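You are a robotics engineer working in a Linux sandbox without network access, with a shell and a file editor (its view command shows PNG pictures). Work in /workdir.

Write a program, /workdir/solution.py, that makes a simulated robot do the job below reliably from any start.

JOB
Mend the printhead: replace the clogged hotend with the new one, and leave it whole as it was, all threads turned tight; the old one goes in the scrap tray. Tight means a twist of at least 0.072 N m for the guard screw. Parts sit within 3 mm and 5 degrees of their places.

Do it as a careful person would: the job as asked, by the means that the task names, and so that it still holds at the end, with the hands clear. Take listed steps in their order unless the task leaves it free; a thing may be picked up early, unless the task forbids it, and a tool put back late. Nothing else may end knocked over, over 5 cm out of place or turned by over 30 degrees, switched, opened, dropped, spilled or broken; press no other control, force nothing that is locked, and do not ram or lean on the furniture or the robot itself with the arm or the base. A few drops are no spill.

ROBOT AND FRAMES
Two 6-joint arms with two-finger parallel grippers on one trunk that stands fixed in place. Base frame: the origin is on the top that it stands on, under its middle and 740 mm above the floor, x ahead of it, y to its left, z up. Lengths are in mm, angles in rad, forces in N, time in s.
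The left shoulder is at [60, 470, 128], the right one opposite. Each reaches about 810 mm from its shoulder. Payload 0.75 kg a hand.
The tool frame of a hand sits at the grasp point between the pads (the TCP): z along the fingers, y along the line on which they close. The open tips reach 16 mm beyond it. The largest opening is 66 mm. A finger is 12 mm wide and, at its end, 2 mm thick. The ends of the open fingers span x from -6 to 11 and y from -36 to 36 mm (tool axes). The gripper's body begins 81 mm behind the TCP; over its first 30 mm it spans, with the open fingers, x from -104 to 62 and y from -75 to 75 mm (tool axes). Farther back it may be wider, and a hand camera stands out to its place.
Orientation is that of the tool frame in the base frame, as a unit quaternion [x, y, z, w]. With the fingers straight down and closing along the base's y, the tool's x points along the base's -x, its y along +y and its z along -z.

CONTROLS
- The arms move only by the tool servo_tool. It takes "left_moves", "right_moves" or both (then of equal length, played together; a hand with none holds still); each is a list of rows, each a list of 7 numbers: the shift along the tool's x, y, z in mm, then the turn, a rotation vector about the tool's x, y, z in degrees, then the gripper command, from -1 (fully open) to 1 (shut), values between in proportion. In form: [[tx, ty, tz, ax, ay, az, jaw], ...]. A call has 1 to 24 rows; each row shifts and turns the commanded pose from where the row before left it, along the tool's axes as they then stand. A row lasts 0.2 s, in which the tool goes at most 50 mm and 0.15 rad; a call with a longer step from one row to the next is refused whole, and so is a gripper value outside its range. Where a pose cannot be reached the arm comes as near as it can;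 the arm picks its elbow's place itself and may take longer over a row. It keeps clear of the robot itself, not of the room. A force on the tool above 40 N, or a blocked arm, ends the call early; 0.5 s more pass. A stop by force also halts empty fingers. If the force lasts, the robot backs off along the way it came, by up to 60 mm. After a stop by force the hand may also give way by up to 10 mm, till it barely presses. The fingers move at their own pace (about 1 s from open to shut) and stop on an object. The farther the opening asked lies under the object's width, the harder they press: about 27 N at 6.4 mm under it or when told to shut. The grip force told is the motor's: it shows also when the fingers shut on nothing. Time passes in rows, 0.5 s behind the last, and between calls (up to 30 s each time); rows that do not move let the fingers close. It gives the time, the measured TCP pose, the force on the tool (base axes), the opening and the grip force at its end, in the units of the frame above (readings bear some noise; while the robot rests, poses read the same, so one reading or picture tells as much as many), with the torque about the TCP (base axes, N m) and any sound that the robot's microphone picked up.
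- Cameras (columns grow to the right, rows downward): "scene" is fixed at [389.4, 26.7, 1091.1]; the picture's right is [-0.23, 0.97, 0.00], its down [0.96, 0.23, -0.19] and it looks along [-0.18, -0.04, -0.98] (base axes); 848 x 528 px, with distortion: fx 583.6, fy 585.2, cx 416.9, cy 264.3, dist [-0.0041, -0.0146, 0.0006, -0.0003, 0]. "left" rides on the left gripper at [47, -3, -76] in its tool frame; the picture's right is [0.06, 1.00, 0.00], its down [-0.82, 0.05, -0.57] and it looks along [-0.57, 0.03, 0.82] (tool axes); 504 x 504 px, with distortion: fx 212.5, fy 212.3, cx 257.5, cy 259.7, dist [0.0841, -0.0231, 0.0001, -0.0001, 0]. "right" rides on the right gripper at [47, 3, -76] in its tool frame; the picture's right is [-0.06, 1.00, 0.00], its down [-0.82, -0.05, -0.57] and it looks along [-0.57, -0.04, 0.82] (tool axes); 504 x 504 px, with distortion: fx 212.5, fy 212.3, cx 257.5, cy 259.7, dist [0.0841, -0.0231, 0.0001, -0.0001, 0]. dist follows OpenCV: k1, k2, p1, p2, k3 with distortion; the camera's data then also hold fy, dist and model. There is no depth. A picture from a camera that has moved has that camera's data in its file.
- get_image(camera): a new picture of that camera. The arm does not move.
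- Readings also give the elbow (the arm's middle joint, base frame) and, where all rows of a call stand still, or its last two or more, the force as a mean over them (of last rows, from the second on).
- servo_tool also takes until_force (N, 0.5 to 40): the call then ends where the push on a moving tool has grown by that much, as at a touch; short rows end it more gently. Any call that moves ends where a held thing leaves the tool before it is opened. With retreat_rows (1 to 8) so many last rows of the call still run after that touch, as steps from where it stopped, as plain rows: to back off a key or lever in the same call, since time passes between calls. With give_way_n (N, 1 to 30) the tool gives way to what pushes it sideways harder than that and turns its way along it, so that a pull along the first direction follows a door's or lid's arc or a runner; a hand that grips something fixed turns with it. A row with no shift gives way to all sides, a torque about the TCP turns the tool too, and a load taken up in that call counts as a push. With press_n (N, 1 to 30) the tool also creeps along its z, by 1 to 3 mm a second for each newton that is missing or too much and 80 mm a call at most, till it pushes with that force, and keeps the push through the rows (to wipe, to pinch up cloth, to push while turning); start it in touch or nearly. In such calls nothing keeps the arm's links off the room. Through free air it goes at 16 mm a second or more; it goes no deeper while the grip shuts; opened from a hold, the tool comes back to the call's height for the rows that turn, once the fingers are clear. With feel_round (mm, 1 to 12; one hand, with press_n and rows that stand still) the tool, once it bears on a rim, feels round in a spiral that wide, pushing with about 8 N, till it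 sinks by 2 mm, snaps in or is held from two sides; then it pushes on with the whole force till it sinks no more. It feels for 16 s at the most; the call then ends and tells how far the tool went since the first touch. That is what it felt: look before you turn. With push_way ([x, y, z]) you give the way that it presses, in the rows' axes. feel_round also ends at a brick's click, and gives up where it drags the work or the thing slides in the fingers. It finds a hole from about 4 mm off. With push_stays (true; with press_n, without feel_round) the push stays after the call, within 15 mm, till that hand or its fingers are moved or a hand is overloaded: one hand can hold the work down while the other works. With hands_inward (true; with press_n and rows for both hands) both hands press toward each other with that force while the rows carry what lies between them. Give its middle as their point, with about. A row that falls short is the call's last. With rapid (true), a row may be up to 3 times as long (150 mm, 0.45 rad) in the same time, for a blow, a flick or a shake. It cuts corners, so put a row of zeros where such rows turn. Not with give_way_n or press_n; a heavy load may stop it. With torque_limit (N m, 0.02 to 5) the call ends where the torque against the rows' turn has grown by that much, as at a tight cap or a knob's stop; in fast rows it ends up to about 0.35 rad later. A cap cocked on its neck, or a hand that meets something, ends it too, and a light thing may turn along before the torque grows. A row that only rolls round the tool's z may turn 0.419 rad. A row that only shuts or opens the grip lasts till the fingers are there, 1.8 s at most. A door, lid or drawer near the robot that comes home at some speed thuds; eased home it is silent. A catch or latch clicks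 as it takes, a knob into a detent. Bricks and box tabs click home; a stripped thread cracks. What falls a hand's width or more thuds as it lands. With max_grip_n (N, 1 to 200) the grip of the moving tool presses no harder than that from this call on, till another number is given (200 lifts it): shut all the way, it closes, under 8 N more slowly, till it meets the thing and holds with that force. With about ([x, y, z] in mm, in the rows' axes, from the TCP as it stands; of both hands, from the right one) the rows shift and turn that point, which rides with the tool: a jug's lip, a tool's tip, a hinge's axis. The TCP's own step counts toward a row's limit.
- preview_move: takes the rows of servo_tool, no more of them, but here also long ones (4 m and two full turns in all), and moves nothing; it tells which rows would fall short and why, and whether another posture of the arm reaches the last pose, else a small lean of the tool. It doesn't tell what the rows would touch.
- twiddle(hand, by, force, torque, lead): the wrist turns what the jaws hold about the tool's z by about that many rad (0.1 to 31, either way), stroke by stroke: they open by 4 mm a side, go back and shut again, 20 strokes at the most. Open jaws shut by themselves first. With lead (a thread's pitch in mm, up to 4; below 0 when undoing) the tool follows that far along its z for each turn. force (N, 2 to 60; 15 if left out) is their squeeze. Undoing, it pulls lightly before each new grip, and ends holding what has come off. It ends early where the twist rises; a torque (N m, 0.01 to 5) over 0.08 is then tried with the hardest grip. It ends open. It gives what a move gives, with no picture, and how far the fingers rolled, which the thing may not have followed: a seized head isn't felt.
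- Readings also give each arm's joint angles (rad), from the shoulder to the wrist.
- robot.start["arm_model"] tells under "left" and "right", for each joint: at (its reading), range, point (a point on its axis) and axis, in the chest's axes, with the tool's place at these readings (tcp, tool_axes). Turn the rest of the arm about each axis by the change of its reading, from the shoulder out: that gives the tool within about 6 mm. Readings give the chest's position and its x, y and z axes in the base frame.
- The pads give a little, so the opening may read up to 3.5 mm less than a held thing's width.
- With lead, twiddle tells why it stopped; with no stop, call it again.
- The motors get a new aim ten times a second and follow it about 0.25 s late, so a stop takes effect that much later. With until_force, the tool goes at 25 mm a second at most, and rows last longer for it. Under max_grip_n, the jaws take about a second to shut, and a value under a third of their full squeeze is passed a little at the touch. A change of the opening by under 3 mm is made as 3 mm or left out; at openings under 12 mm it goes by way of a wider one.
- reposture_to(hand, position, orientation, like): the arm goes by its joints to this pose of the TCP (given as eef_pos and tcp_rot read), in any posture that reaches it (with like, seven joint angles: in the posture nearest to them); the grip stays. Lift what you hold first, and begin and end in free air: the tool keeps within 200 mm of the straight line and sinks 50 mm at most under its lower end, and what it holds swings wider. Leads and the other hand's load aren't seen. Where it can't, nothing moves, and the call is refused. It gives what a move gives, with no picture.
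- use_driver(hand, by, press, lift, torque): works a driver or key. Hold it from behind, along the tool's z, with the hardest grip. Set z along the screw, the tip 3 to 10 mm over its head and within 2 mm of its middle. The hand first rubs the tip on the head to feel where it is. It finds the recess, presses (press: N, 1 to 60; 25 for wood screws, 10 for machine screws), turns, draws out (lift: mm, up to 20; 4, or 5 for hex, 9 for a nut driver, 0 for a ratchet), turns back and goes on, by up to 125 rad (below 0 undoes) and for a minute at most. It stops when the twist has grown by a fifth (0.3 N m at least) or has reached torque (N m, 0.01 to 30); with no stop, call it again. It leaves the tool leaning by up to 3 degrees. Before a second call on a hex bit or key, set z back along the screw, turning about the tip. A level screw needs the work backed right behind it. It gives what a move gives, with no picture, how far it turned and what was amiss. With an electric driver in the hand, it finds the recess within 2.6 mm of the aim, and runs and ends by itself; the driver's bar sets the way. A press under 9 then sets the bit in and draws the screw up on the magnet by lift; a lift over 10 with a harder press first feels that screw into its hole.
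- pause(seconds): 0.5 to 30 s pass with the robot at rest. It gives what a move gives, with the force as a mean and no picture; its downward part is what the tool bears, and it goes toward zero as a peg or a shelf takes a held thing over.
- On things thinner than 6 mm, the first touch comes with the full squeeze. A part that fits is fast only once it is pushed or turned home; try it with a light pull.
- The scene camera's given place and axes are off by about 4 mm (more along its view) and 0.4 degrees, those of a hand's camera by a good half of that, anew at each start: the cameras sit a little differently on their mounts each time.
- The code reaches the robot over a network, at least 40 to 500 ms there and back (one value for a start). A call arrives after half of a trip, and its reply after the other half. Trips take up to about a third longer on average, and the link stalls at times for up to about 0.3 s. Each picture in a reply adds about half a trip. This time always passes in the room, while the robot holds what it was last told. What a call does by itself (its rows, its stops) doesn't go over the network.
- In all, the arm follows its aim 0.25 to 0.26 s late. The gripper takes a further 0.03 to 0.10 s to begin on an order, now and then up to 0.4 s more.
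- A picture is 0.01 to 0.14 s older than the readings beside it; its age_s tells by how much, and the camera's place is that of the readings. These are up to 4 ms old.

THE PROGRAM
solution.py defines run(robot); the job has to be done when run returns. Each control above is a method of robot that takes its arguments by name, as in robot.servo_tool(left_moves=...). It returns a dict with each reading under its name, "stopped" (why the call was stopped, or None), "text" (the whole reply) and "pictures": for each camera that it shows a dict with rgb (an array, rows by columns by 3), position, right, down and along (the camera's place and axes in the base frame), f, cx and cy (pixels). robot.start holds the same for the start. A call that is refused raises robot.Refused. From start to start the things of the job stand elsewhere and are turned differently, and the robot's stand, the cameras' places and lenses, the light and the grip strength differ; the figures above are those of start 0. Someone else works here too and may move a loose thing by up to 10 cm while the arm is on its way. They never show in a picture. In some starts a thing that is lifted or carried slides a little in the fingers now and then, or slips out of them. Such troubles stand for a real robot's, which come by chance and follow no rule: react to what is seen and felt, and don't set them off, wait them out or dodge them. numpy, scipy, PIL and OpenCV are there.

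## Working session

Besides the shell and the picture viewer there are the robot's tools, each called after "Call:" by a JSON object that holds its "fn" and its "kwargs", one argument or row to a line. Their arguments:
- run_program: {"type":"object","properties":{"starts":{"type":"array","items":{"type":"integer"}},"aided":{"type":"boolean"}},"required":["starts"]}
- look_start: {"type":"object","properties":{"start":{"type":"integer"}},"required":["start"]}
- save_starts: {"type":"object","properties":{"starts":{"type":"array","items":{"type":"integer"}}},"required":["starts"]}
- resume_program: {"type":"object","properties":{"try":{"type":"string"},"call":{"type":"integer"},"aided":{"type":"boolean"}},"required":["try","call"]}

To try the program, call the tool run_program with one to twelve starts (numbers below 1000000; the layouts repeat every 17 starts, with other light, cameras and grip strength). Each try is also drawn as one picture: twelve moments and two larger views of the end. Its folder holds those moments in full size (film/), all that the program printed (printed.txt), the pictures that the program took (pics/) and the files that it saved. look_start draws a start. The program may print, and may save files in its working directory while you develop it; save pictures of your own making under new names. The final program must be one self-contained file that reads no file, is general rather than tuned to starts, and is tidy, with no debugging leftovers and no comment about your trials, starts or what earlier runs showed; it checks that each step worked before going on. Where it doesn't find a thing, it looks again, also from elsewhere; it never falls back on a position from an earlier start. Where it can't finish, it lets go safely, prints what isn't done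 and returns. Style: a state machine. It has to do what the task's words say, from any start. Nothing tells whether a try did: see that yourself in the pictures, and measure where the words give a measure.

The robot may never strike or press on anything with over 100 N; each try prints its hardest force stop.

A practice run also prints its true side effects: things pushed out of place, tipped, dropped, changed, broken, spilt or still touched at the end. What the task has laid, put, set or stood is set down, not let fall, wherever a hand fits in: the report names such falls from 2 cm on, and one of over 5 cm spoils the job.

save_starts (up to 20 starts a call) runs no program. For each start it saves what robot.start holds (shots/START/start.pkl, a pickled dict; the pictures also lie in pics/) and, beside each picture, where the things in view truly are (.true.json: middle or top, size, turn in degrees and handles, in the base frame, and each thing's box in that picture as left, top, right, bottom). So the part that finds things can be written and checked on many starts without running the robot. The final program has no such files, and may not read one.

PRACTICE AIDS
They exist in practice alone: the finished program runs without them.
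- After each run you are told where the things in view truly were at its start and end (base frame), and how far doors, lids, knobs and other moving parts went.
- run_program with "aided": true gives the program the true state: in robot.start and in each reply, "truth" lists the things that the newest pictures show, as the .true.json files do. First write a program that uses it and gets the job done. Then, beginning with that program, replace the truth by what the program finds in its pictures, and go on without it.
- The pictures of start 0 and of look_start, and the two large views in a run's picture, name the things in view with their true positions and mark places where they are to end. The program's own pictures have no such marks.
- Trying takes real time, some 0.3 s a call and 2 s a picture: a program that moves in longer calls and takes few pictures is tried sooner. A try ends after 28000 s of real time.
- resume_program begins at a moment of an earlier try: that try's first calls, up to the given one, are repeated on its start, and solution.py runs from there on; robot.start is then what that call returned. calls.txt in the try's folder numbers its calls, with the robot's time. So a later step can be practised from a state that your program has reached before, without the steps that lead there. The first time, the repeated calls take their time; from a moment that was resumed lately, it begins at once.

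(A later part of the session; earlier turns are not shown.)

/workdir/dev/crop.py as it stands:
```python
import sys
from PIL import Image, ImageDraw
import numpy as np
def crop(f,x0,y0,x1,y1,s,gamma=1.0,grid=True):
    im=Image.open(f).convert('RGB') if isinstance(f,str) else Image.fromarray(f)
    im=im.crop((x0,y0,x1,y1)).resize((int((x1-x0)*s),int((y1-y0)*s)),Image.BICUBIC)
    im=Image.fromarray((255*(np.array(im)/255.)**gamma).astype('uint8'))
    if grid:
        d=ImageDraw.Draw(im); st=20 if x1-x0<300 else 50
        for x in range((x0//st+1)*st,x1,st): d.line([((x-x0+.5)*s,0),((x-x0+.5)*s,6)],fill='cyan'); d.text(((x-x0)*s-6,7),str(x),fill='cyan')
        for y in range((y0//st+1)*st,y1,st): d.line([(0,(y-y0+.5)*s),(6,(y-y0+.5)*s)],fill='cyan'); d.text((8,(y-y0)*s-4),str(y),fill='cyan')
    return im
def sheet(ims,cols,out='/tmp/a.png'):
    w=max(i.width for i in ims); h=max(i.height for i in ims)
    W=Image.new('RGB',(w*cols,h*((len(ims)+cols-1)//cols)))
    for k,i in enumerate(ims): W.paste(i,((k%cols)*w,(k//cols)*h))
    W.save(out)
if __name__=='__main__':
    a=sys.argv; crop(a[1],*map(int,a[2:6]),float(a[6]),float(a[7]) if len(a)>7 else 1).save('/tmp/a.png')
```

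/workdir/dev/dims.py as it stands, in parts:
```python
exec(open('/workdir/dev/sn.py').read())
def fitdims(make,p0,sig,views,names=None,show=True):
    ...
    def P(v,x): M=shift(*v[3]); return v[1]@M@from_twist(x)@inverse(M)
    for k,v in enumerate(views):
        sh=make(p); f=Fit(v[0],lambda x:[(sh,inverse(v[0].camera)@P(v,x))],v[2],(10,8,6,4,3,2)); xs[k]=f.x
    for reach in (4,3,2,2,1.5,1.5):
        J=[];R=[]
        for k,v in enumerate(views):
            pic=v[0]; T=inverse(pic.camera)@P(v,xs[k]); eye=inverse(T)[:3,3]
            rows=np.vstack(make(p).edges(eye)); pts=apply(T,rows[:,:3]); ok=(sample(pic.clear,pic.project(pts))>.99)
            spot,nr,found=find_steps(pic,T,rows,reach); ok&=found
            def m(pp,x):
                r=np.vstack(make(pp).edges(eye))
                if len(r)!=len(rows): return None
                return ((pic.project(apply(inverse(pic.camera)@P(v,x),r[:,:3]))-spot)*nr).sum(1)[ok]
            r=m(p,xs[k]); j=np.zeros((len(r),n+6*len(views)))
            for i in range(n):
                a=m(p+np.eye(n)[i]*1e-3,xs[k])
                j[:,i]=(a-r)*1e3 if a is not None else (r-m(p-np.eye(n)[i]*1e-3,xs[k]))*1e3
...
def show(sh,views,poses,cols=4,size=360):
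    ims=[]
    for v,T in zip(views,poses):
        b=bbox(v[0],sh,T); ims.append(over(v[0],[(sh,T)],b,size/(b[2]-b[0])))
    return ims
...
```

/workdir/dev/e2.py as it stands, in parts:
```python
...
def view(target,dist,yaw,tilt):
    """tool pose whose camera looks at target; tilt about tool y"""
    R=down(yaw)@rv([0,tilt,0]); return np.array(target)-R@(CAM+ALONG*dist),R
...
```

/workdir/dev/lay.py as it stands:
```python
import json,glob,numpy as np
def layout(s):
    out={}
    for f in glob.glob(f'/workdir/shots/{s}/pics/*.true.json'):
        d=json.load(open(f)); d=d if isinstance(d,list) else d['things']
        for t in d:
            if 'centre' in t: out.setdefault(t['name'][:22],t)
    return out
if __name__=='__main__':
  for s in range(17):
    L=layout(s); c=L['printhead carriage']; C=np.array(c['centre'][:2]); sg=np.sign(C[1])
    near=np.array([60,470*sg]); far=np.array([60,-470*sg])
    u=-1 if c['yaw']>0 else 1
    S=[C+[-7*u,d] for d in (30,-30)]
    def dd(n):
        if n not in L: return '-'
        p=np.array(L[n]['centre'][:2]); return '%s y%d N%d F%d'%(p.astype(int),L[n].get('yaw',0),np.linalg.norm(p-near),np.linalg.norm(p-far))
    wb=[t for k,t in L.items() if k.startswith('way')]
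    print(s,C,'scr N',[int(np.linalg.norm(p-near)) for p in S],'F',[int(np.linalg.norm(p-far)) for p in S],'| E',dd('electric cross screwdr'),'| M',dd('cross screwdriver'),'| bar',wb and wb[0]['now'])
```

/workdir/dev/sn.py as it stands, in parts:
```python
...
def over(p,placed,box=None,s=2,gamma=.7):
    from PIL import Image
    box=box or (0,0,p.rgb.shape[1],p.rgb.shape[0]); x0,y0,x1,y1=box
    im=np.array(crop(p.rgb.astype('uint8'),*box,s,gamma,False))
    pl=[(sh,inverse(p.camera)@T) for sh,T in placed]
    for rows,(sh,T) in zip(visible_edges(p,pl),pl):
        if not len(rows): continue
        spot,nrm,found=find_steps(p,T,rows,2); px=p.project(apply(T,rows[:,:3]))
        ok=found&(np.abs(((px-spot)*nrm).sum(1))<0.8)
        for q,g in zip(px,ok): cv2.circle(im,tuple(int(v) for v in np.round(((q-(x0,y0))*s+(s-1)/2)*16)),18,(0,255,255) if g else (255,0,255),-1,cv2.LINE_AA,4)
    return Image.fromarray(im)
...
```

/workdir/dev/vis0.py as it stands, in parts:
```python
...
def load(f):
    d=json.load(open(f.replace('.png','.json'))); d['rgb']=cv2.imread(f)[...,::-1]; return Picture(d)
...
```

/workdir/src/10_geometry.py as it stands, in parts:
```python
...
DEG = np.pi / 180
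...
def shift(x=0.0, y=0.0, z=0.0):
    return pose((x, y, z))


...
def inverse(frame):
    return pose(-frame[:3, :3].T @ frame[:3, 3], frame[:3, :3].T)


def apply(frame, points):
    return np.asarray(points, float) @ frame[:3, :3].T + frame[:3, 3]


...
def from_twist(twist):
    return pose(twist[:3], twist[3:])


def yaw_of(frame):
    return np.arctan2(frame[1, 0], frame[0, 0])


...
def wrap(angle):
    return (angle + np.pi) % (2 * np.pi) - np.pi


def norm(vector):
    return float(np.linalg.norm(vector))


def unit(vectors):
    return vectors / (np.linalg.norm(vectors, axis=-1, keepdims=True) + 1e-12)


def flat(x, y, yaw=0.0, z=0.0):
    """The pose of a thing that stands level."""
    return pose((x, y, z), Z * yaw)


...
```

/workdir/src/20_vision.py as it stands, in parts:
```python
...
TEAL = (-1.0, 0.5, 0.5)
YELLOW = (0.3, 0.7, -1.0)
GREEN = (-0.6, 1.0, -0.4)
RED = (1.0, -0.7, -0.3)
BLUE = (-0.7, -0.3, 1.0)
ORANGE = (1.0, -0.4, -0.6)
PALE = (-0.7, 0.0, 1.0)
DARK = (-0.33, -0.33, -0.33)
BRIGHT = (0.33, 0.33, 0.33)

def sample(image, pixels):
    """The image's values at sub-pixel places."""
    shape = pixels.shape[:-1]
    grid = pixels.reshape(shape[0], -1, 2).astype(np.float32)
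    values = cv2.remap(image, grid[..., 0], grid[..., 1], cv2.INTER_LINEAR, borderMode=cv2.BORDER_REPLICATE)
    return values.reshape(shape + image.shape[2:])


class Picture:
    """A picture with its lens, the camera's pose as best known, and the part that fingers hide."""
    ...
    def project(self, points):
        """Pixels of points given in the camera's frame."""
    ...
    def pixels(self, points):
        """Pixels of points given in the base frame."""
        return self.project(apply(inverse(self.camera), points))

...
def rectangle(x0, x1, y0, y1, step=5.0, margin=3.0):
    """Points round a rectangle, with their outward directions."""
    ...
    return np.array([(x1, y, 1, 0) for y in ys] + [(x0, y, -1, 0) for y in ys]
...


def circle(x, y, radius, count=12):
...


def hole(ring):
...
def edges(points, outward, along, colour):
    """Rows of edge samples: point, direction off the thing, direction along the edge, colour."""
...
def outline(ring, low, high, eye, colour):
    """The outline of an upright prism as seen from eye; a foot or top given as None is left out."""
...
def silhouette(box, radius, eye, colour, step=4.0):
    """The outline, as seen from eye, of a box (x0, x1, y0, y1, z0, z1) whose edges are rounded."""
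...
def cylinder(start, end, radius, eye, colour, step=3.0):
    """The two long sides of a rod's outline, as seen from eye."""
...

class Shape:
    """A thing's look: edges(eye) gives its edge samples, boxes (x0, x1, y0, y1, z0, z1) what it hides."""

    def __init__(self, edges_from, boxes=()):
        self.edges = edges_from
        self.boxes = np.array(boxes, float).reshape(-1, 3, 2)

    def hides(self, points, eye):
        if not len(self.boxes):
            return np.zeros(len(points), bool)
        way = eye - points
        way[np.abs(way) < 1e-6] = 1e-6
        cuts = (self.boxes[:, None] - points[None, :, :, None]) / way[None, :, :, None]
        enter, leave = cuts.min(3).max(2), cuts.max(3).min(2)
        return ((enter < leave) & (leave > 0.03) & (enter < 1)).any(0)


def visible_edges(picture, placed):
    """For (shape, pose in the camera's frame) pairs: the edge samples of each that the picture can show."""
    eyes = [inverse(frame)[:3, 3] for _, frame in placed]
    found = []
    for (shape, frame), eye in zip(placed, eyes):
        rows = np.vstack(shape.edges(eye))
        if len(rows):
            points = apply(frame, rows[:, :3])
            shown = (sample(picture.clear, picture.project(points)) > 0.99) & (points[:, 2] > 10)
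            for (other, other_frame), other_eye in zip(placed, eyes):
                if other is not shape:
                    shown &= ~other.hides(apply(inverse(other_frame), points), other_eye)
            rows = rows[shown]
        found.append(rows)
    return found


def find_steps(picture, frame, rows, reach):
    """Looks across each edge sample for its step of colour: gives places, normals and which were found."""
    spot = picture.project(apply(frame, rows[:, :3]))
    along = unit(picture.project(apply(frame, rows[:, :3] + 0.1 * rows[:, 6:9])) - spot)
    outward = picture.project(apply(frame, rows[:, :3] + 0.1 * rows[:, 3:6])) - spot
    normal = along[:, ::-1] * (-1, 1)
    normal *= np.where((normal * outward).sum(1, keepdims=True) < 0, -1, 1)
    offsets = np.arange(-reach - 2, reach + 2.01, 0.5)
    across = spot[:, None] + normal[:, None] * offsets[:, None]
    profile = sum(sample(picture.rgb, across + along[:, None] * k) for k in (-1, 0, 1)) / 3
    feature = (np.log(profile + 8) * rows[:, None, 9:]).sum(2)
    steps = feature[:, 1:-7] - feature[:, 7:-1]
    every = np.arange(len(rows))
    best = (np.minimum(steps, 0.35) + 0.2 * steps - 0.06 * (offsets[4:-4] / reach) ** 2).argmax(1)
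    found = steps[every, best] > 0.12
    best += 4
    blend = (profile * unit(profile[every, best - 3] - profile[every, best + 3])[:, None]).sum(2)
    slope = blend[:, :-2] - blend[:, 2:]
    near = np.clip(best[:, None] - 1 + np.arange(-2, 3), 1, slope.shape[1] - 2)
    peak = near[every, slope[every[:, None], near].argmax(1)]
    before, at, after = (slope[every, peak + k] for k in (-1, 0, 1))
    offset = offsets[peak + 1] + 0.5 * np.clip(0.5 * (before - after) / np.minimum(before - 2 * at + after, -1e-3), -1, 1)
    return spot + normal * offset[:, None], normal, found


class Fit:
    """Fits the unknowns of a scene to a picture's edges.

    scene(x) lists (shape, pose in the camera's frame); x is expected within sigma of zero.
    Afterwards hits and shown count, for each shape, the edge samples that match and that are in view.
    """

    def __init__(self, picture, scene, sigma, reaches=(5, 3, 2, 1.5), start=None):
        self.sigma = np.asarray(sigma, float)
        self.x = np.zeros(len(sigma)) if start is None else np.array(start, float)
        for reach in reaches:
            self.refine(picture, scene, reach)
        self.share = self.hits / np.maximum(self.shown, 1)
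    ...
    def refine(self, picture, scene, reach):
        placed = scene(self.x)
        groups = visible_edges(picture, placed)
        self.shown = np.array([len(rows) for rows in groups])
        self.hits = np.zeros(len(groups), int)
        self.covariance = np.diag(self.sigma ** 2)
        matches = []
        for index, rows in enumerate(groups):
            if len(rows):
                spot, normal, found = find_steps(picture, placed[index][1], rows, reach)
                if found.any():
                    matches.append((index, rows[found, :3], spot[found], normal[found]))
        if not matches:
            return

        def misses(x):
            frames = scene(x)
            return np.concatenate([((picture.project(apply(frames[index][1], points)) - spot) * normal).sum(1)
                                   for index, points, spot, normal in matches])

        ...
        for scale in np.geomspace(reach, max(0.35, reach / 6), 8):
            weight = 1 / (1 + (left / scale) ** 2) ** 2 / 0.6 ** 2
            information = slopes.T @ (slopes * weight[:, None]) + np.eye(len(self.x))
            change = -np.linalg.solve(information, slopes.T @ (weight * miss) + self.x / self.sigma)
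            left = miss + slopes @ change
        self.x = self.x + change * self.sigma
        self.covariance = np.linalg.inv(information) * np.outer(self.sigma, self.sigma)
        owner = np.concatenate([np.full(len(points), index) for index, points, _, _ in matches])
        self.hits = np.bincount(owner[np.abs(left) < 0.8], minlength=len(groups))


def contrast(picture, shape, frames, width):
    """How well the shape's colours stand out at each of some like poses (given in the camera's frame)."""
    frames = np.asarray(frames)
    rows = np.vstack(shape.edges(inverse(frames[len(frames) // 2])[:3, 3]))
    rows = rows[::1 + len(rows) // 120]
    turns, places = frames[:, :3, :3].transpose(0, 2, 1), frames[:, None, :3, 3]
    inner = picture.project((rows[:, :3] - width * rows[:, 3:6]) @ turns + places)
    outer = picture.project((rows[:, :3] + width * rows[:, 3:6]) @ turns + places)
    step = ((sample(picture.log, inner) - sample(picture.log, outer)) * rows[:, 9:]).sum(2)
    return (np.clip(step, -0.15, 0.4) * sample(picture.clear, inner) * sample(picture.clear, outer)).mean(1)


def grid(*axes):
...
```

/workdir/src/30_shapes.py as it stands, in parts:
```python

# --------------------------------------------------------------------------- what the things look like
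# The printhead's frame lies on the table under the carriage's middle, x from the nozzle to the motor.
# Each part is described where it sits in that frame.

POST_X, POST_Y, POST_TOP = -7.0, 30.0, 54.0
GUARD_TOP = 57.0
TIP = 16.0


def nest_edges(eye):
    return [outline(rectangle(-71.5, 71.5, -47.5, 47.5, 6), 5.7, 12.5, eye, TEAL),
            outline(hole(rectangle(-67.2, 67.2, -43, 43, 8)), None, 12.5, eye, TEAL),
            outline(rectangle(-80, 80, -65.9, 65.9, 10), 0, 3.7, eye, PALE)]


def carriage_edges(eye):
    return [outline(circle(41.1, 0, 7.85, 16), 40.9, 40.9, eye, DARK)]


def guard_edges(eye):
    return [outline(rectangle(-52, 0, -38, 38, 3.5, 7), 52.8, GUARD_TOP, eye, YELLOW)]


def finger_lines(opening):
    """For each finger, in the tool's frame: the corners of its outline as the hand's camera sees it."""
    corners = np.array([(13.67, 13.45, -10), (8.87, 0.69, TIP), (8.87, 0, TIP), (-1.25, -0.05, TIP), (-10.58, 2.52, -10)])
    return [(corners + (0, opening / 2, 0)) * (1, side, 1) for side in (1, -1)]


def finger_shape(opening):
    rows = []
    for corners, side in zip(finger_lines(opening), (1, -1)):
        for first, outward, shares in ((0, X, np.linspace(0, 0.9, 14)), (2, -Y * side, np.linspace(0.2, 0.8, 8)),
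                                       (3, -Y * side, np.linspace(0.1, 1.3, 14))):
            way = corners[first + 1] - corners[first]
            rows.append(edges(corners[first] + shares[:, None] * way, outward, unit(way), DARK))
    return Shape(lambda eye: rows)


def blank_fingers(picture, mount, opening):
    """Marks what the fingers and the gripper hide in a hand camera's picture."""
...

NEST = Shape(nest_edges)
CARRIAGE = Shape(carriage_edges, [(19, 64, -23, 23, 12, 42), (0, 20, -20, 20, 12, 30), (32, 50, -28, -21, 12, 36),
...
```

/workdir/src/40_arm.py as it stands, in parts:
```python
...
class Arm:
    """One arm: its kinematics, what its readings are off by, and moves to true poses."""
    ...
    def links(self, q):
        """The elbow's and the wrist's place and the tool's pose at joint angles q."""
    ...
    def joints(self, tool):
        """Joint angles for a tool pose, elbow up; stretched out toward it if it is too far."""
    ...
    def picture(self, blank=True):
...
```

View /tmp/a.png

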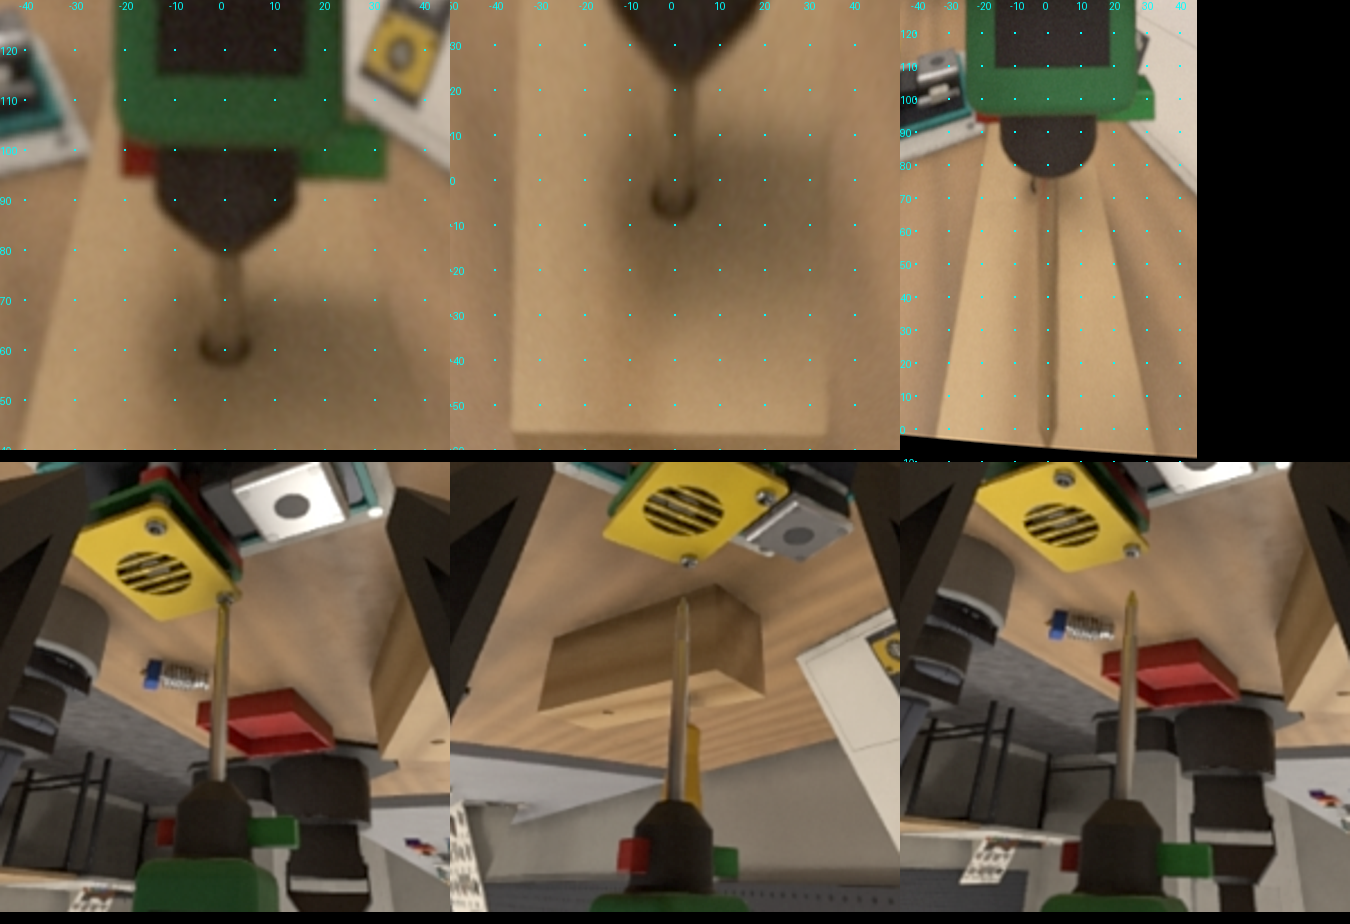

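```bash
cd /workdir
cat > /tmp/v.py <<'E'
exec(open('/workdir/dev/dims.py').read())
st=pickle.load(open('shots/3/start.pkl','rb')); print(np.array(st['arm_model']['left']['range']).T, np.array(st['arm_model']['right']['range']).T)
class R: pass
def hand_balls(o):
    b=[(0,0,-96,35),(45,0,-90,28),(-45,0,-100,28),(-80,0,-100,28),(0,0,-135,38),(0,0,-170,35)]
    for s in (1,-1): b+=[(2.5,s*(o/2+2),10,6),(2,s*(o/2+6),-8,12),(0,s*(o/2+12),-35,17),(0,s*(o/2+14),-62,22),(0,s*50,-96,28)]
    return np.array(b,float)
ims=[]
from PIL import Image
for s,box in ((3,(200,0,700,400)),(10,(0,0,500,400)),(6,(280,60,848,514)),(5,(280,74,848,528)),(12,(348,0,848,400)),(11,(280,0,848,454))):
    st=pickle.load(open(f'shots/{s}/start.pkl','rb')); r=R(); r.start=st; p=Picture(st['pictures']['scene']); im=(255*(p.rgb/255)**.6).astype('uint8').copy()
    def ball(c,rad,col): 
        d=apply(inverse(p.camera),c)[2]
        if d>50: cv2.circle(im,tuple(int(v) for v in p.pixels(np.array(c,float))),int(rad*p.focal[0]/d),col,1,cv2.LINE_AA)
    for side in ('left','right'):
        a=Arm(r,side); e,w,T=a.links(a.joints(a.read))
        for b in hand_balls(a.opening): ball(apply(T,b[:3]),b[3],(255,0,255))
        for t in np.linspace(0,1,6): ball(e+(w-e)*t,35,(0,255,255)); ball(a.shoulder+(e-a.shoulder)*t,40,(255,255,0))
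        ball(a.shoulder-[0,0,70],70,(0,255,0))
    for z in (30,90,200,300,400,500): ball((-0.25*max(0,z-90),0,z),50 if z<100 else 20,(0,255,0))
    ims.append(Image.fromarray(im).crop(box).resize((500,400)))
sheet(ims,3)
E
python3 /tmp/v.py
```

```text
[[-3.05 -1.82  0.    0.03 -3.05 -1.83 -3.05]
 [ 3.05  1.22  0.    3.11  3.05  2.2   3.05]] [[-3.05 -1.82  0.    0.03 -3.05 -1.83 -3.05]
 [ 3.05  1.22  0.    3.11  3.05  2.2   3.05]]
```

View /tmp/a.png

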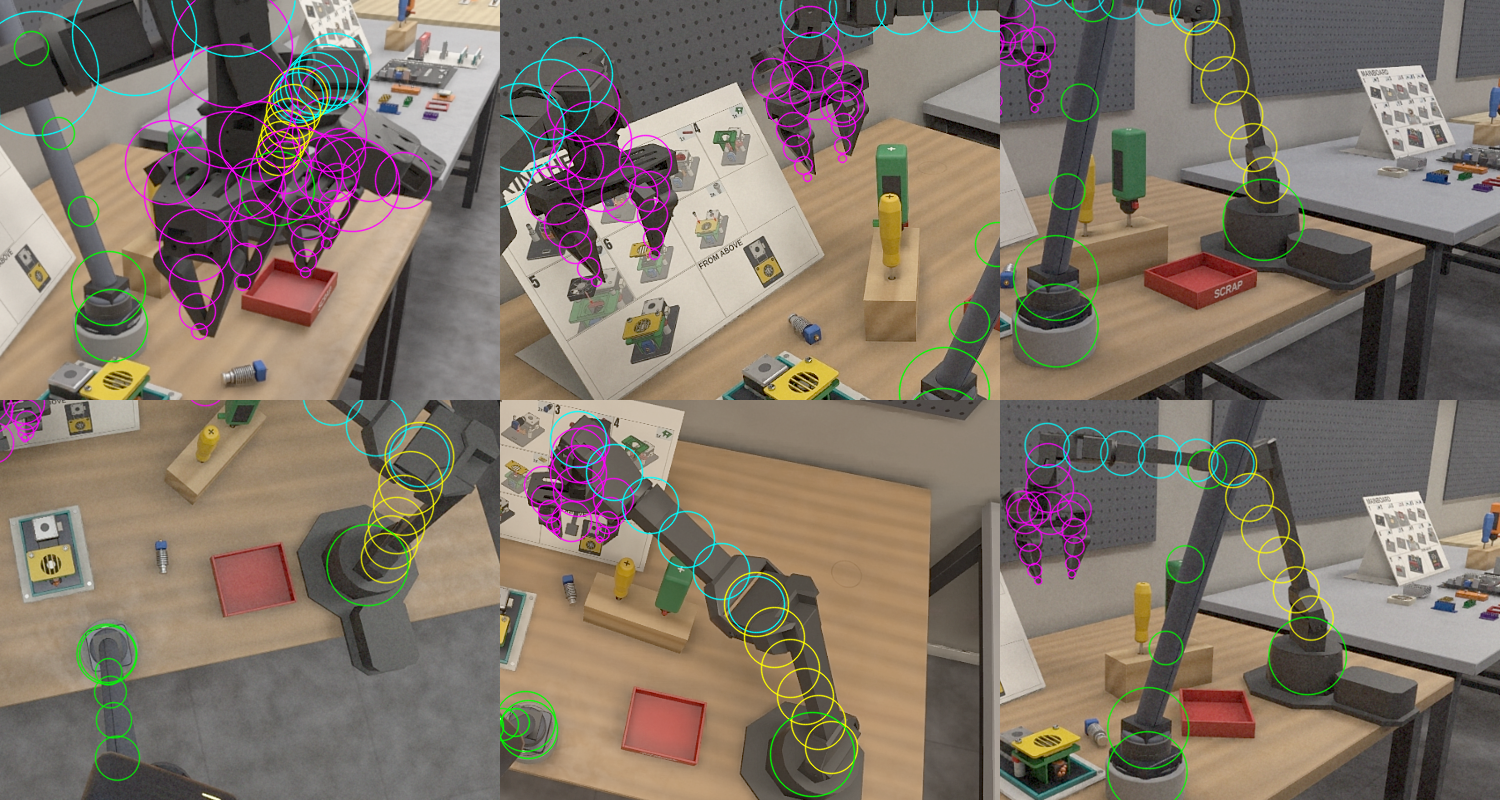

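```bash
cd /workdir && mkdir -p dev/old && cp src/*.py dev/old/ && python3 - <<'E'
s=open('src/20_vision.py').read()
s=s.replace("YELLOW = (0.3, 0.7, -1.0)","YELLOW = (0.7, 0.3, -1.0)")
s=s.replace("PALE = (-0.7, 0.0, 1.0)","PALE = (-0.7, 0.0, 1.0)\nWHITE = (-0.2, 0.3, 0.9)\nSTEEL = (-0.7, -0.3, 1.0)")
a=s.index("class Shape:"); b=s.index("def find_steps")
s=s[:a]+'''class Shape:
    """A thing's look and bulk.

    edges(eye) gives its edge samples and boxes (x0, x1, y0, y1, z0, z1) its bulk. A search starts where
    its mark, a point, has the tint, and goes in steps of grain.
    """

    def __init__(self, edges_from, boxes=(), mark=(0, 0, 0), tint=BRIGHT, grain=4.0):
        self.edges = edges_from
        self.boxes = np.array(boxes, float).reshape(-1, 3, 2)
        self.mark, self.tint, self.grain = np.array(mark, float), tint, grain

    def hides(self, points, eye):
        if not len(self.boxes):
            return np.zeros(len(points), bool)
        way = unit(eye - points)
        way[np.abs(way) < 1e-6] = 1e-6
        cuts = (self.boxes[:, None] - points[None, :, :, None]) / way[None, :, :, None]
        enter, leave = cuts.min(3).max(2), cuts.max(3).min(2)
        return ((enter < leave) & (leave > 5.5) & (enter < np.linalg.norm(eye - points, axis=1))).any(0)

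    def own_edges(self, eye):
        rows = np.vstack([np.zeros((0, 12))] + self.edges(eye))
        return rows[~self.hides(rows[:, :3], eye)]

    def distance(self, points):
        """How far points lie from the bulk; below 0 inside it."""
        beyond = np.maximum(self.boxes[:, None, :, 0] - points, points - self.boxes[:, None, :, 1])
        return (np.linalg.norm(np.maximum(beyond, 0), axis=2) + np.minimum(beyond.max(2), 0)).min(0)


def visible_edges(picture, placed):
    """For (shape, pose in the camera's frame) pairs: the edge samples of each that the picture can show."""
    eyes = [inverse(frame)[:3, 3] for _, frame in placed]
    found = []
    for index, (shape, frame) in enumerate(placed):
        rows = shape.own_edges(eyes[index])
        if len(rows):
            points = apply(frame, rows[:, :3])
            shown = (sample(picture.clear, picture.project(points)) > 0.99) & (points[:, 2] > 10)
            for other, (other_shape, other_frame) in enumerate(placed):
                if other != index:
                    shown &= ~other_shape.hides(apply(inverse(other_frame), points), eyes[other])
            rows = rows[shown]
        found.append(rows)
    return found


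'''+s[b:]
s=s.replace('''    rows = np.vstack(shape.edges(inverse(frames[len(frames) // 2])[:3, 3]))
''','''    rows = shape.own_edges(inverse(frames[len(frames) // 2])[:3, 3])
''')
s+='''

def search(picture, shape, height=0.0, middle=(150, 0), span=(400, 480)):
    """Looks for a thing that stands level within span of middle. Gives (how sure, pose) pairs, the surest first."""
    xs, ys = (np.arange(-half, half, shape.grain) + at for at, half in zip(middle, span))
    cells = grid(xs, ys, [shape.mark[2] + height]).reshape(len(xs), len(ys), 3)
    to_camera = inverse(picture.camera)
    pixels = picture.pixels(cells)
    shown = (sample(picture.clear, pixels) > 0.99) & (apply(to_camera, cells)[..., 2] > 30)
    if not shown.any():
        return []
    tint = sample(picture.log, pixels) @ shape.tint
    tint = np.where(shown, tint - np.median(tint[shown]), 0)
    marked = cv2.dilate(np.uint8(tint > min(0.45 * tint.max(), 0.5)), np.ones((3, 3), np.uint8))
    count, patches = cv2.connectedComponents(marked)
    radius = np.abs(shape.boxes[:, :2] - shape.mark[:2, None]).max()
    guesses = []
    for patch in np.argsort(-np.bincount(patches.ravel(), np.maximum(tint, 0).ravel() ** 2)[1:])[:14] + 1:
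        places = cells[patches == patch] * (1, 1, 0)
        places = places[np.sort(np.random.default_rng(0).permutation(len(places))[:700])]
        width = max(0.8 * shape.grain, 1.5 * norm(places.mean(0) - picture.camera[:3, 3]) / picture.focal[0])
        for yaw in np.linspace(0, 2 * np.pi, 4 * int(1.2 * radius / shape.grain + 1), endpoint=False):
            frames = np.tile(flat(0, 0, yaw, height) @ shift(*-shape.mark[:2]), (len(places), 1, 1))
            frames[:, :3, 3] += places
            scores = contrast(picture, shape, to_camera @ frames, width)
            guesses.append((scores.max(), frames[scores.argmax()]))
    found = []
    for _, frame in sorted(guesses, key=lambda guess: -guess[0])[:8]:
        def at(x):
            return frame @ shift(*shape.mark) @ from_twist(x) @ shift(*-shape.mark)

        reach = max(3.0, 1.3 * shape.grain * picture.focal[0] / norm(frame[:3, 3] - picture.camera[:3, 3]))
        fit = Fit(picture, lambda x: [(shape, to_camera @ at(x))], [shape.grain, shape.grain, 1.5, 0.02, 0.02, shape.grain / radius],
                  np.geomspace(reach, 1.5, 4))
        whole = len(shape.own_edges(apply(inverse(frame), picture.camera[:3, 3])))
        found.append((fit.firm[0] / max(fit.shown[0], 0.6 * whole, 1), at(fit.x)))
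    return sorted(found, key=lambda pair: -pair[0])
'''
s=s.replace('''    found = steps[every, best] > 0.12
''','''    height = steps[every, best]
''').replace("normal, found\n\n\nclass Fit","normal, height\n\n\nclass Fit").replace("gives places, normals and which were found.","gives places, normals and the steps' heights.")
s=s.replace('''                spot, normal, found = find_steps(picture, placed[index][1], rows, reach)
                if found.any():
                    matches.append((index, rows[found, :3], spot[found], normal[found]))''','''                spot, normal, height = find_steps(picture, placed[index][1], rows, reach)
                found = height > 0.12
                if found.any():
                    matches.append((index, rows[found, :3], spot[found], normal[found]))
                    heights.append(height[found])''').replace("        matches = []\n","        matches, heights = [], []\n")
s=s.replace("        self.hits = np.zeros(len(groups), int)\n","        self.hits = self.firm = np.zeros(len(groups))\n")
s=s.replace('''        self.hits = np.bincount(owner[np.abs(left) < 0.8], minlength=len(groups))
''','''        close = np.abs(left) < 0.8
        self.hits = np.bincount(owner[close], minlength=len(groups))
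        self.firm = np.bincount(owner[close], np.minimum(np.concatenate(heights)[close] / 0.45, 1), len(groups))
''').replace("hits and shown count, for each shape, the edge samples that match and that are in view.","shown and hits count, for each shape, the edge samples that are in view and that match;\n    firm counts the faint ones among these for less.")
open('src/20_vision.py','w').write(s)
s=open('src/30_shapes.py').read()
a=s.index("def finger_lines"); b=s.index("NEST = Shape")
fingers=s[a:b]
open('src/30_shapes.py','w').write('''

# --------------------------------------------------------------------------- what the things look like
# The printhead's frame lies on the table under the carriage's middle, x from the nozzle to the motor.
# Each part is described where it sits in that frame.

POST_X, POST_Y = -7.0, 30.0
HEAD_TOP, THREAD = 61.0, 4.0
TIP = 16.0


def nest_edges(eye):
    return [outline(rectangle(-71.5, 71.5, -47.5, 47.5, 6), 5.7, 12.5, eye, TEAL),
            outline(hole(rectangle(-67.2, 67.2, -43, 43, 8)), None, 12.5, eye, TEAL),
            outline(rectangle(-80, 80, -65.9, 65.9, 10), 0, 3.7, eye, PALE)]


def carriage_edges(eye):
    rows = [outline(circle(41.1, 0, 7.85, 16), 40.9, 40.9, eye, DARK),
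            outline(rectangle(-9.8, -3.9, -12.1, 12.1, 2.5, 1.5), 10.8, None, eye, ORANGE)]
    for side in (1, -1):
        rows += [outline(circle(POST_X, side * 29.9, 2.33, 10), 53.5, 53.5, eye, DARK),
                 cylinder((POST_X, side * 29.9, 15), (POST_X, side * 29.9, 29), 7.05, eye, BRIGHT),
                 outline(rectangle(-9.8, -3.9, *sorted((side * 6.8, side * 12.1)), 1.5, 1.2), None, 27.3, eye, ORANGE)]
    return rows


def post_holes(top, eye, colour):
    return [outline(hole(circle(POST_X, side * POST_Y, 4.25)), None, top, eye, colour) for side in (1, -1)]


def guard_edges(eye):
    return [outline(rectangle(-52, 0, -38, 38, 3.5, 7), 54.3, 57, eye, YELLOW),
            outline(hole(circle(-29, 0, 17.8, 24)), 54.3, 57, eye, YELLOW)]


def duct_edges(eye):
    ring = rectangle(-52.1, 0.1, -38.1, 38.1, 3.5, 6.5)
    beside_rim = (ring[:, 2] < 0) & (np.abs(ring[:, 1]) < 24)
    return [outline(ring[~beside_rim], 39.4, 43.5, eye, GREEN)] + post_holes(43.5, eye, GREEN)


def fan_edges(eye):
    return [outline(circle(-29, 0, 6.87, 16), 52.5, 52.5, eye, BRIGHT)]


def clamp_edges(eye):
    return [outline(rectangle(-14.1, 0.1, -37.7, 37.7, 2.5, 4), 31.3, 39.5, eye, RED)] + post_holes(39.5, eye, RED)


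def hotend_shape(block_colour, fin_colour):
    def hotend_edges(eye):
        return [silhouette((-58, -45, -10.25, 10.25, 12, 34), 2.6, eye, block_colour, 1.7),
                cylinder((-39, 0, 23), (-18, 0, 23), 10, eye, fin_colour),
                cylinder((-11, 0, 23), (-2, 0, 23), 6.5, eye, fin_colour)]

    boxes = [(-57, -46, -9, 9, 13, 33), (-42, -15, -8, 8, 13, 34), (-15, 0, -5, 5, 17, 30), (-65, -58, -4, 4, 19, 27)]
    return Shape(hotend_edges, boxes, (-51.5, 0, 28), block_colour, 3.0)


def screw_edges(eye):
    return [outline(circle(0, 0, 4.5, 20), HEAD_TOP - 3.7, HEAD_TOP - 0.4, eye, STEEL)]


def driver_edges(eye):
    """The electric driver: its frame lies at the bit's tip, z up its axis, x along its way bar."""
    rows = [silhouette((-21, 21, -21, 21, 110, 220), 5.5, eye, GREEN),
            cylinder((0, 0, 9), (0, 0, 76), 2.8, eye, DARK), cylinder((0, 0, 91), (0, 0, 96), 13, eye, DARK, 2)]
    if abs(eye[1]) > 45:
        pad = rectangle(-13, 13, 124.3, 189.6, 4)
        outward = np.c_[pad[:, 2], np.zeros(len(pad)), pad[:, 3]]
        points = np.c_[pad[:, 0], np.full(len(pad), np.sign(eye[1]) * 21.4), pad[:, 1]]
        rows.append(edges(points, outward, np.cross(outward, Y), (0.3, -1.0, 0.2)))
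    return rows


def block_edges(eye):
    """The tool block: its frame lies under the electric driver's hole, y toward the hand screwdriver."""
    ring = rectangle(-35, 35, -52.5, 137.5, 8)
    return [cylinder((0, 83.5, 128), (0, 83.5, 184), 14.5, eye, YELLOW, 4),
            outline(ring, 70, 70, eye, (0.8, 0.8, 0.4)), outline(ring, 0, None, eye, DARK),
            outline(circle(0, 0, 4.8, 14), 70, 70, eye, DARK)]


def tray_edges(eye):
    return [outline(rectangle(-65, 65, -55, 55, 6), 0, 26, eye, RED)]


def leaflet_edges(eye):
    """The leaflet: its frame lies at the middle of its page's foot, x toward its back."""
    ring = rectangle(0, 297, -210, 210, 12)
    page = np.array([(0.451, 0, 0.892), Y])
    return [edges(ring[:, :2] @ page, ring[:, 2:] @ page, ring[:, :1:-1] @ page, WHITE)]


def screw_block_edges(eye):
    return [outline(rectangle(-40, 40, -18, 18, 4), 0, 14, eye, ORANGE)]


NEST = Shape(nest_edges, [(-79, 79, -65, 65, 0, 3), (-66, 66, -42, 42, 0, 10)])
CARRIAGE = Shape(carriage_edges, [(19, 64, -22, 22, 12, 41), (1, 20, -19, 19, 12, 33), (32, 50, -28, -21, 12, 36),
                                  (-13, -1, 24, 36, 12, 32), (-13, -1, -36, -24, 12, 32),
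                                  (-11, -3, 26, 34, 32, 53), (-11, -3, -34, -26, 32, 53)])
GUARD = Shape(guard_edges, [(-52, 0, -38, 38, 54, 57)], (-26, 0, 57), YELLOW)
DUCT = Shape(duct_edges, [(-52, 0, -38, 38, 40, 43.5), (-50, -17, -21, 21, 10, 40)], (-26, 0, 44), GREEN)
FAN = Shape(fan_edges, [(-49, -9, -20, 20, 44, 53)], (-29, 0, 53))
CLAMP = Shape(clamp_edges, [(-14, 0, -37, 37, 32, 39.5)], (-7, 0, 40), RED, 3.0)
NEW_HOTEND = hotend_shape(BLUE, PALE)
OLD_HOTEND = hotend_shape(DARK, DARK)
SCREW = Shape(screw_edges, [(-3, 3, -3, 3, 58, HEAD_TOP)], (0, 0, HEAD_TOP), STEEL)
PRINTHEAD = Shape(lambda eye: nest_edges(eye) + guard_edges(eye),
                  [(-52, 0, -38, 38, 54, 57), (-52, 0, -36, 36, 32, 44), (-64, 64, -22, 22, 10, 41), (-79, 79, -65, 65, 0, 3)],
                  GUARD.mark, YELLOW, 6.0)
DRIVER = Shape(driver_edges, [(-19, 19, -19, 19, 111, 219), (-10, 10, -10, 10, 82, 110), (-2, 2, -2, 2, 0, 82)],
               (0, 0, 165), GREEN, 6.0)
BLOCK = Shape(block_edges, [(-34, 34, -52, 137, 0, 69), (-11, 11, 72, 95, 70, 196)], (0, 83.5, 155), YELLOW, 6.0)
TRAY = Shape(tray_edges, [(-65, 65, -55, 55, 0, 4), (-64, -61, -54, 54, 0, 25), (61, 64, -54, 54, 0, 25),
                          (-64, 64, -54, -51, 0, 25), (-64, 64, 51, 54, 0, 25)], (0, 0, 10), RED, 8.0)
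SCREW_BLOCK = Shape(screw_block_edges, [(-39, 39, -17, 17, 0, 13)], (0, 0, 14), ORANGE, 5.0)
LEAFLET = Shape(leaflet_edges, [(0.505 * z + 8, 193 - 0.2 * z, -209, 209, 0, z + 14) for z in np.linspace(0, 250, 11)],
                (67, 0, 132), WHITE, 16.0)


'''+fingers.rstrip()+'\n')
s=open('dev/sn.py').read().replace("spot,nrm,found=find_steps(p,T,rows,2);","spot,nrm,found=find_steps(p,T,rows,2); found=found>.12;"); open('dev/sn.py','w').write(s)
s=open('dev/dims.py').read().replace("ok&=found","ok&=found>.12"); open('dev/dims.py','w').write(s)
E
cat > dev/srch.py <<'E'
exec(open('/workdir/dev/sn.py').read())
from lay import layout
import time
def true_pose(s,name):
    T=layout(s); 
    key={'PRINTHEAD':'printhead carriage','DRIVER':'electric cross screwdr','BLOCK':'tool block','TRAY':'scrap tray','NEW_HOTEND':'new hotend','SCREW_BLOCK':'screw block'}.get(name)
    if key not in T: return None
    t=T[key]; F=flat(*t['centre'][:2],(t['yaw']+90)*DEG)
    return F@shift(32) if name=='NEW_HOTEND' else F@shift(0,-42.5) if name=='BLOCK' else F
if __name__=='__main__':
  starts=eval(sys.argv[1]); names=sys.argv[2:] or 'PRINTHEAD DRIVER BLOCK TRAY NEW_HOTEND SCREW_BLOCK LEAFLET'.split(); ims=[]
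  for s in starts:
    p=Picture(pickle.load(open(f'shots/{s}/start.pkl','rb'))['pictures']['scene']); out=[]; pl=[]; t0=time.time()
    for n in names:
        f=search(p,globals()[n],{'DRIVER':6,'NEW_HOTEND':-12}.get(n,0)); T=true_pose(s,n); q,P=f[0]; m=globals()[n].mark
        second=max([g for g,Q in f if norm(apply(Q,m)-apply(P,m))>40]+[0])
        pl.append((globals()[n],P))
        out.append(f'{n[:5]} {q:.2f}/{second:.2f} '+('%3d %4d'%(norm(P[:2,3]-T[:2,3]),wrap(yaw_of(P)-yaw_of(T))/DEG) if T is not None else '(%d %d %d)'%(*P[:2,3],yaw_of(P)/DEG)))
    print(s,' | '.join(out),'%.1fs'%(time.time()-t0)); ims.append(over(p,pl,None,.6))
  sheet(ims,3)
E
python3 dev/srch.py 'range(17)'
```

```text
0 PRINT 0.89/0.00   4    0 | DRIVE 0.68/0.00   6    0 | BLOCK 0.73/0.00 (81 228 155) | TRAY 0.48/0.00   5  -90 | NEW_H 0.85/0.00   8   -5 | SCREW 0.98/0.00   3  -90 | LEAFL 0.80/0.35 (-77 -101 -179) 6.4s
1 PRINT 0.76/0.00  17    0 | DRIVE 0.66/0.00  35 -179 | BLOCK 0.71/0.34  27    0 | TRAY 1.00/0.00  18   89 | NEW_H 0.78/0.00  30   -6 | SCREW 1.00/0.48  14   89 | LEAFL 0.69/0.21 (363 117 7) 9.0s
2 PRINT 0.81/0.00  13    0 | DRIVE 0.71/0.00  14 -177 | BLOCK 0.80/0.00  14    0 | TRAY 0.57/0.00  13   89 | NEW_H 0.74/0.00  17    4 | SCREW 0.50/0.00 (361 -91 -165) | LEAFL 0.82/0.36 (393 99 6) 6.8s
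3 PRINT 0.71/0.00   2    0 | DRIVE 0.18/0.00 551 -177 | BLOCK 0.31/0.28 418 -177 | TRAY 0.68/0.00   4  -91 | NEW_H 0.73/0.00   3    2 | SCREW 0.41/0.00 260  -89 | LEAFL 0.71/0.35 (-137 -31 -166) 6.5s
4 PRINT 0.63/0.00  11    0 | DRIVE 0.48/0.00  21 -176 | BLOCK 0.60/0.39  20    0 | TRAY 0.59/0.00 (24 -111 162) | NEW_H 0.72/0.50  16    0 | SCREW 0.76/0.65 713  142 | LEAFL 0.82/0.75 (195 226 6) 9.1s
5 PRINT 0.68/0.00  11    0 | DRIVE 0.67/0.00  15    0 | BLOCK 0.67/0.00  12    0 | TRAY 0.54/0.00  12  -89 | NEW_H 0.70/0.00  14    5 | SCREW 0.87/0.34  11   89 | LEAFL 0.87/0.35 (408 70 -1) 5.2s
6 PRINT 0.69/0.00   8    0 | DRIVE 0.61/0.00  15 -179 | BLOCK 0.60/0.40   5    0 | TRAY 0.88/0.00 (22 -274 89) | NEW_H 0.86/0.00   6   -1 | SCREW 0.66/0.00 (222 24 92) | LEAFL 0.95/0.90 (332 -5 12) 9.9s
7 PRINT 0.76/0.00   3    0 | DRIVE 0.59/0.00   7    1 | BLOCK 0.76/0.00   4    0 | TRAY 0.91/0.00   4  -89 | NEW_H 0.74/0.00   4   -2 | SCREW 0.89/0.43 (50 238 -89) | LEAFL 0.80/0.45 (348 109 4) 7.6s
8 PRINT 0.77/0.00   7    0 | DRIVE 0.61/0.00   4    1 | BLOCK 0.78/0.00   5    0 | TRAY 0.49/0.00 (9 -220 90) | NEW_H 0.83/0.00   5   -4 | SCREW 0.93/0.30 (-11 291 90) | LEAFL 0.89/0.70 (307 193 6) 5.7s
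9 PRINT 0.70/0.00  21    1 | DRIVE 0.60/0.00  38    0 | BLOCK 0.64/0.00  29    0 | TRAY 0.70/0.49 (85 -296 90) | NEW_H 0.83/0.00  24    0 | SCREW 0.57/0.55 594   99 | LEAFL 0.57/0.41 (370 -1 -3) 7.6s
10 PRINT 0.72/0.00  11    0 | DRIVE 0.57/0.34  34   -1 | BLOCK 0.75/0.53  16    0 | TRAY 0.56/0.40  21  -91 | NEW_H 0.89/0.00  18   -2 | SCREW 0.52/0.48 (417 -411 122) | LEAFL 0.73/0.36 (385 -3 2) 7.4s
11 PRINT 0.67/0.00   4    0 | DRIVE 0.22/0.20 128  146 | BLOCK 0.60/0.37   6    0 | TRAY 0.65/0.00  19 -178 | NEW_H 0.73/0.46   7   -2 | SCREW 0.55/0.46 291  -88 | LEAFL 0.88/0.52 (340 97 7) 9.3s
12 PRINT 0.82/0.00   3    0 | DRIVE 0.69/0.00   2 -179 | BLOCK 0.86/0.00   3    0 | TRAY 0.52/0.00 (63 -226 -90) | NEW_H 0.82/0.00   4   -5 | SCREW 0.54/0.00 (335 -100 172) | LEAFL 0.74/0.43 (366 74 -2) 6.6s
13 PRINT 0.74/0.00   2    0 | DRIVE 0.72/0.00   4  179 | BLOCK 0.80/0.33   3    0 | TRAY 0.49/0.00   8   89 | NEW_H 0.78/0.00   9   11 | SCREW 0.80/0.38   3   89 | LEAFL 0.72/0.33 (324 81 -8) 7.7s
14 PRINT 0.79/0.00   8    0 | DRIVE 0.56/0.00   4    0 | BLOCK 0.70/0.00   5    0 | TRAY 0.55/0.00 (71 -280 -90) | NEW_H 0.86/0.59   2   -5 | SCREW 0.58/0.00 (371 -173 -146) | LEAFL 0.60/0.44 (358 24 4) 6.5s
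15 PRINT 0.74/0.00   9    0 | DRIVE 0.70/0.00  25    0 | BLOCK 0.66/0.00  19    0 | TRAY 0.63/0.00 (78 -294 -91) | NEW_H 0.62/0.60  24   10 | SCREW 0.55/0.41 (64 -244 -179) | LEAFL 0.62/0.31 (402 -36 4) 7.6s
16 PRINT 0.77/0.00   7    0 | DRIVE 0.68/0.00   5 -177 | BLOCK 0.73/0.00   6    0 | TRAY 0.63/0.00 (12 -227 -90) | NEW_H 0.84/0.00   9   -6 | SCREW 0.54/0.00 462 -128 | LEAFL 0.96/0.49 (289 -14 -1) 7.1s
```

```bash
cd /workdir && python3 dev/srch.py '[0,4,5,6,8,9,13,14,15]' PRINTHEAD DRIVER BLOCK TRAY NEW_HOTEND LEAFLET >/dev/null
```

```text
(no output)
```

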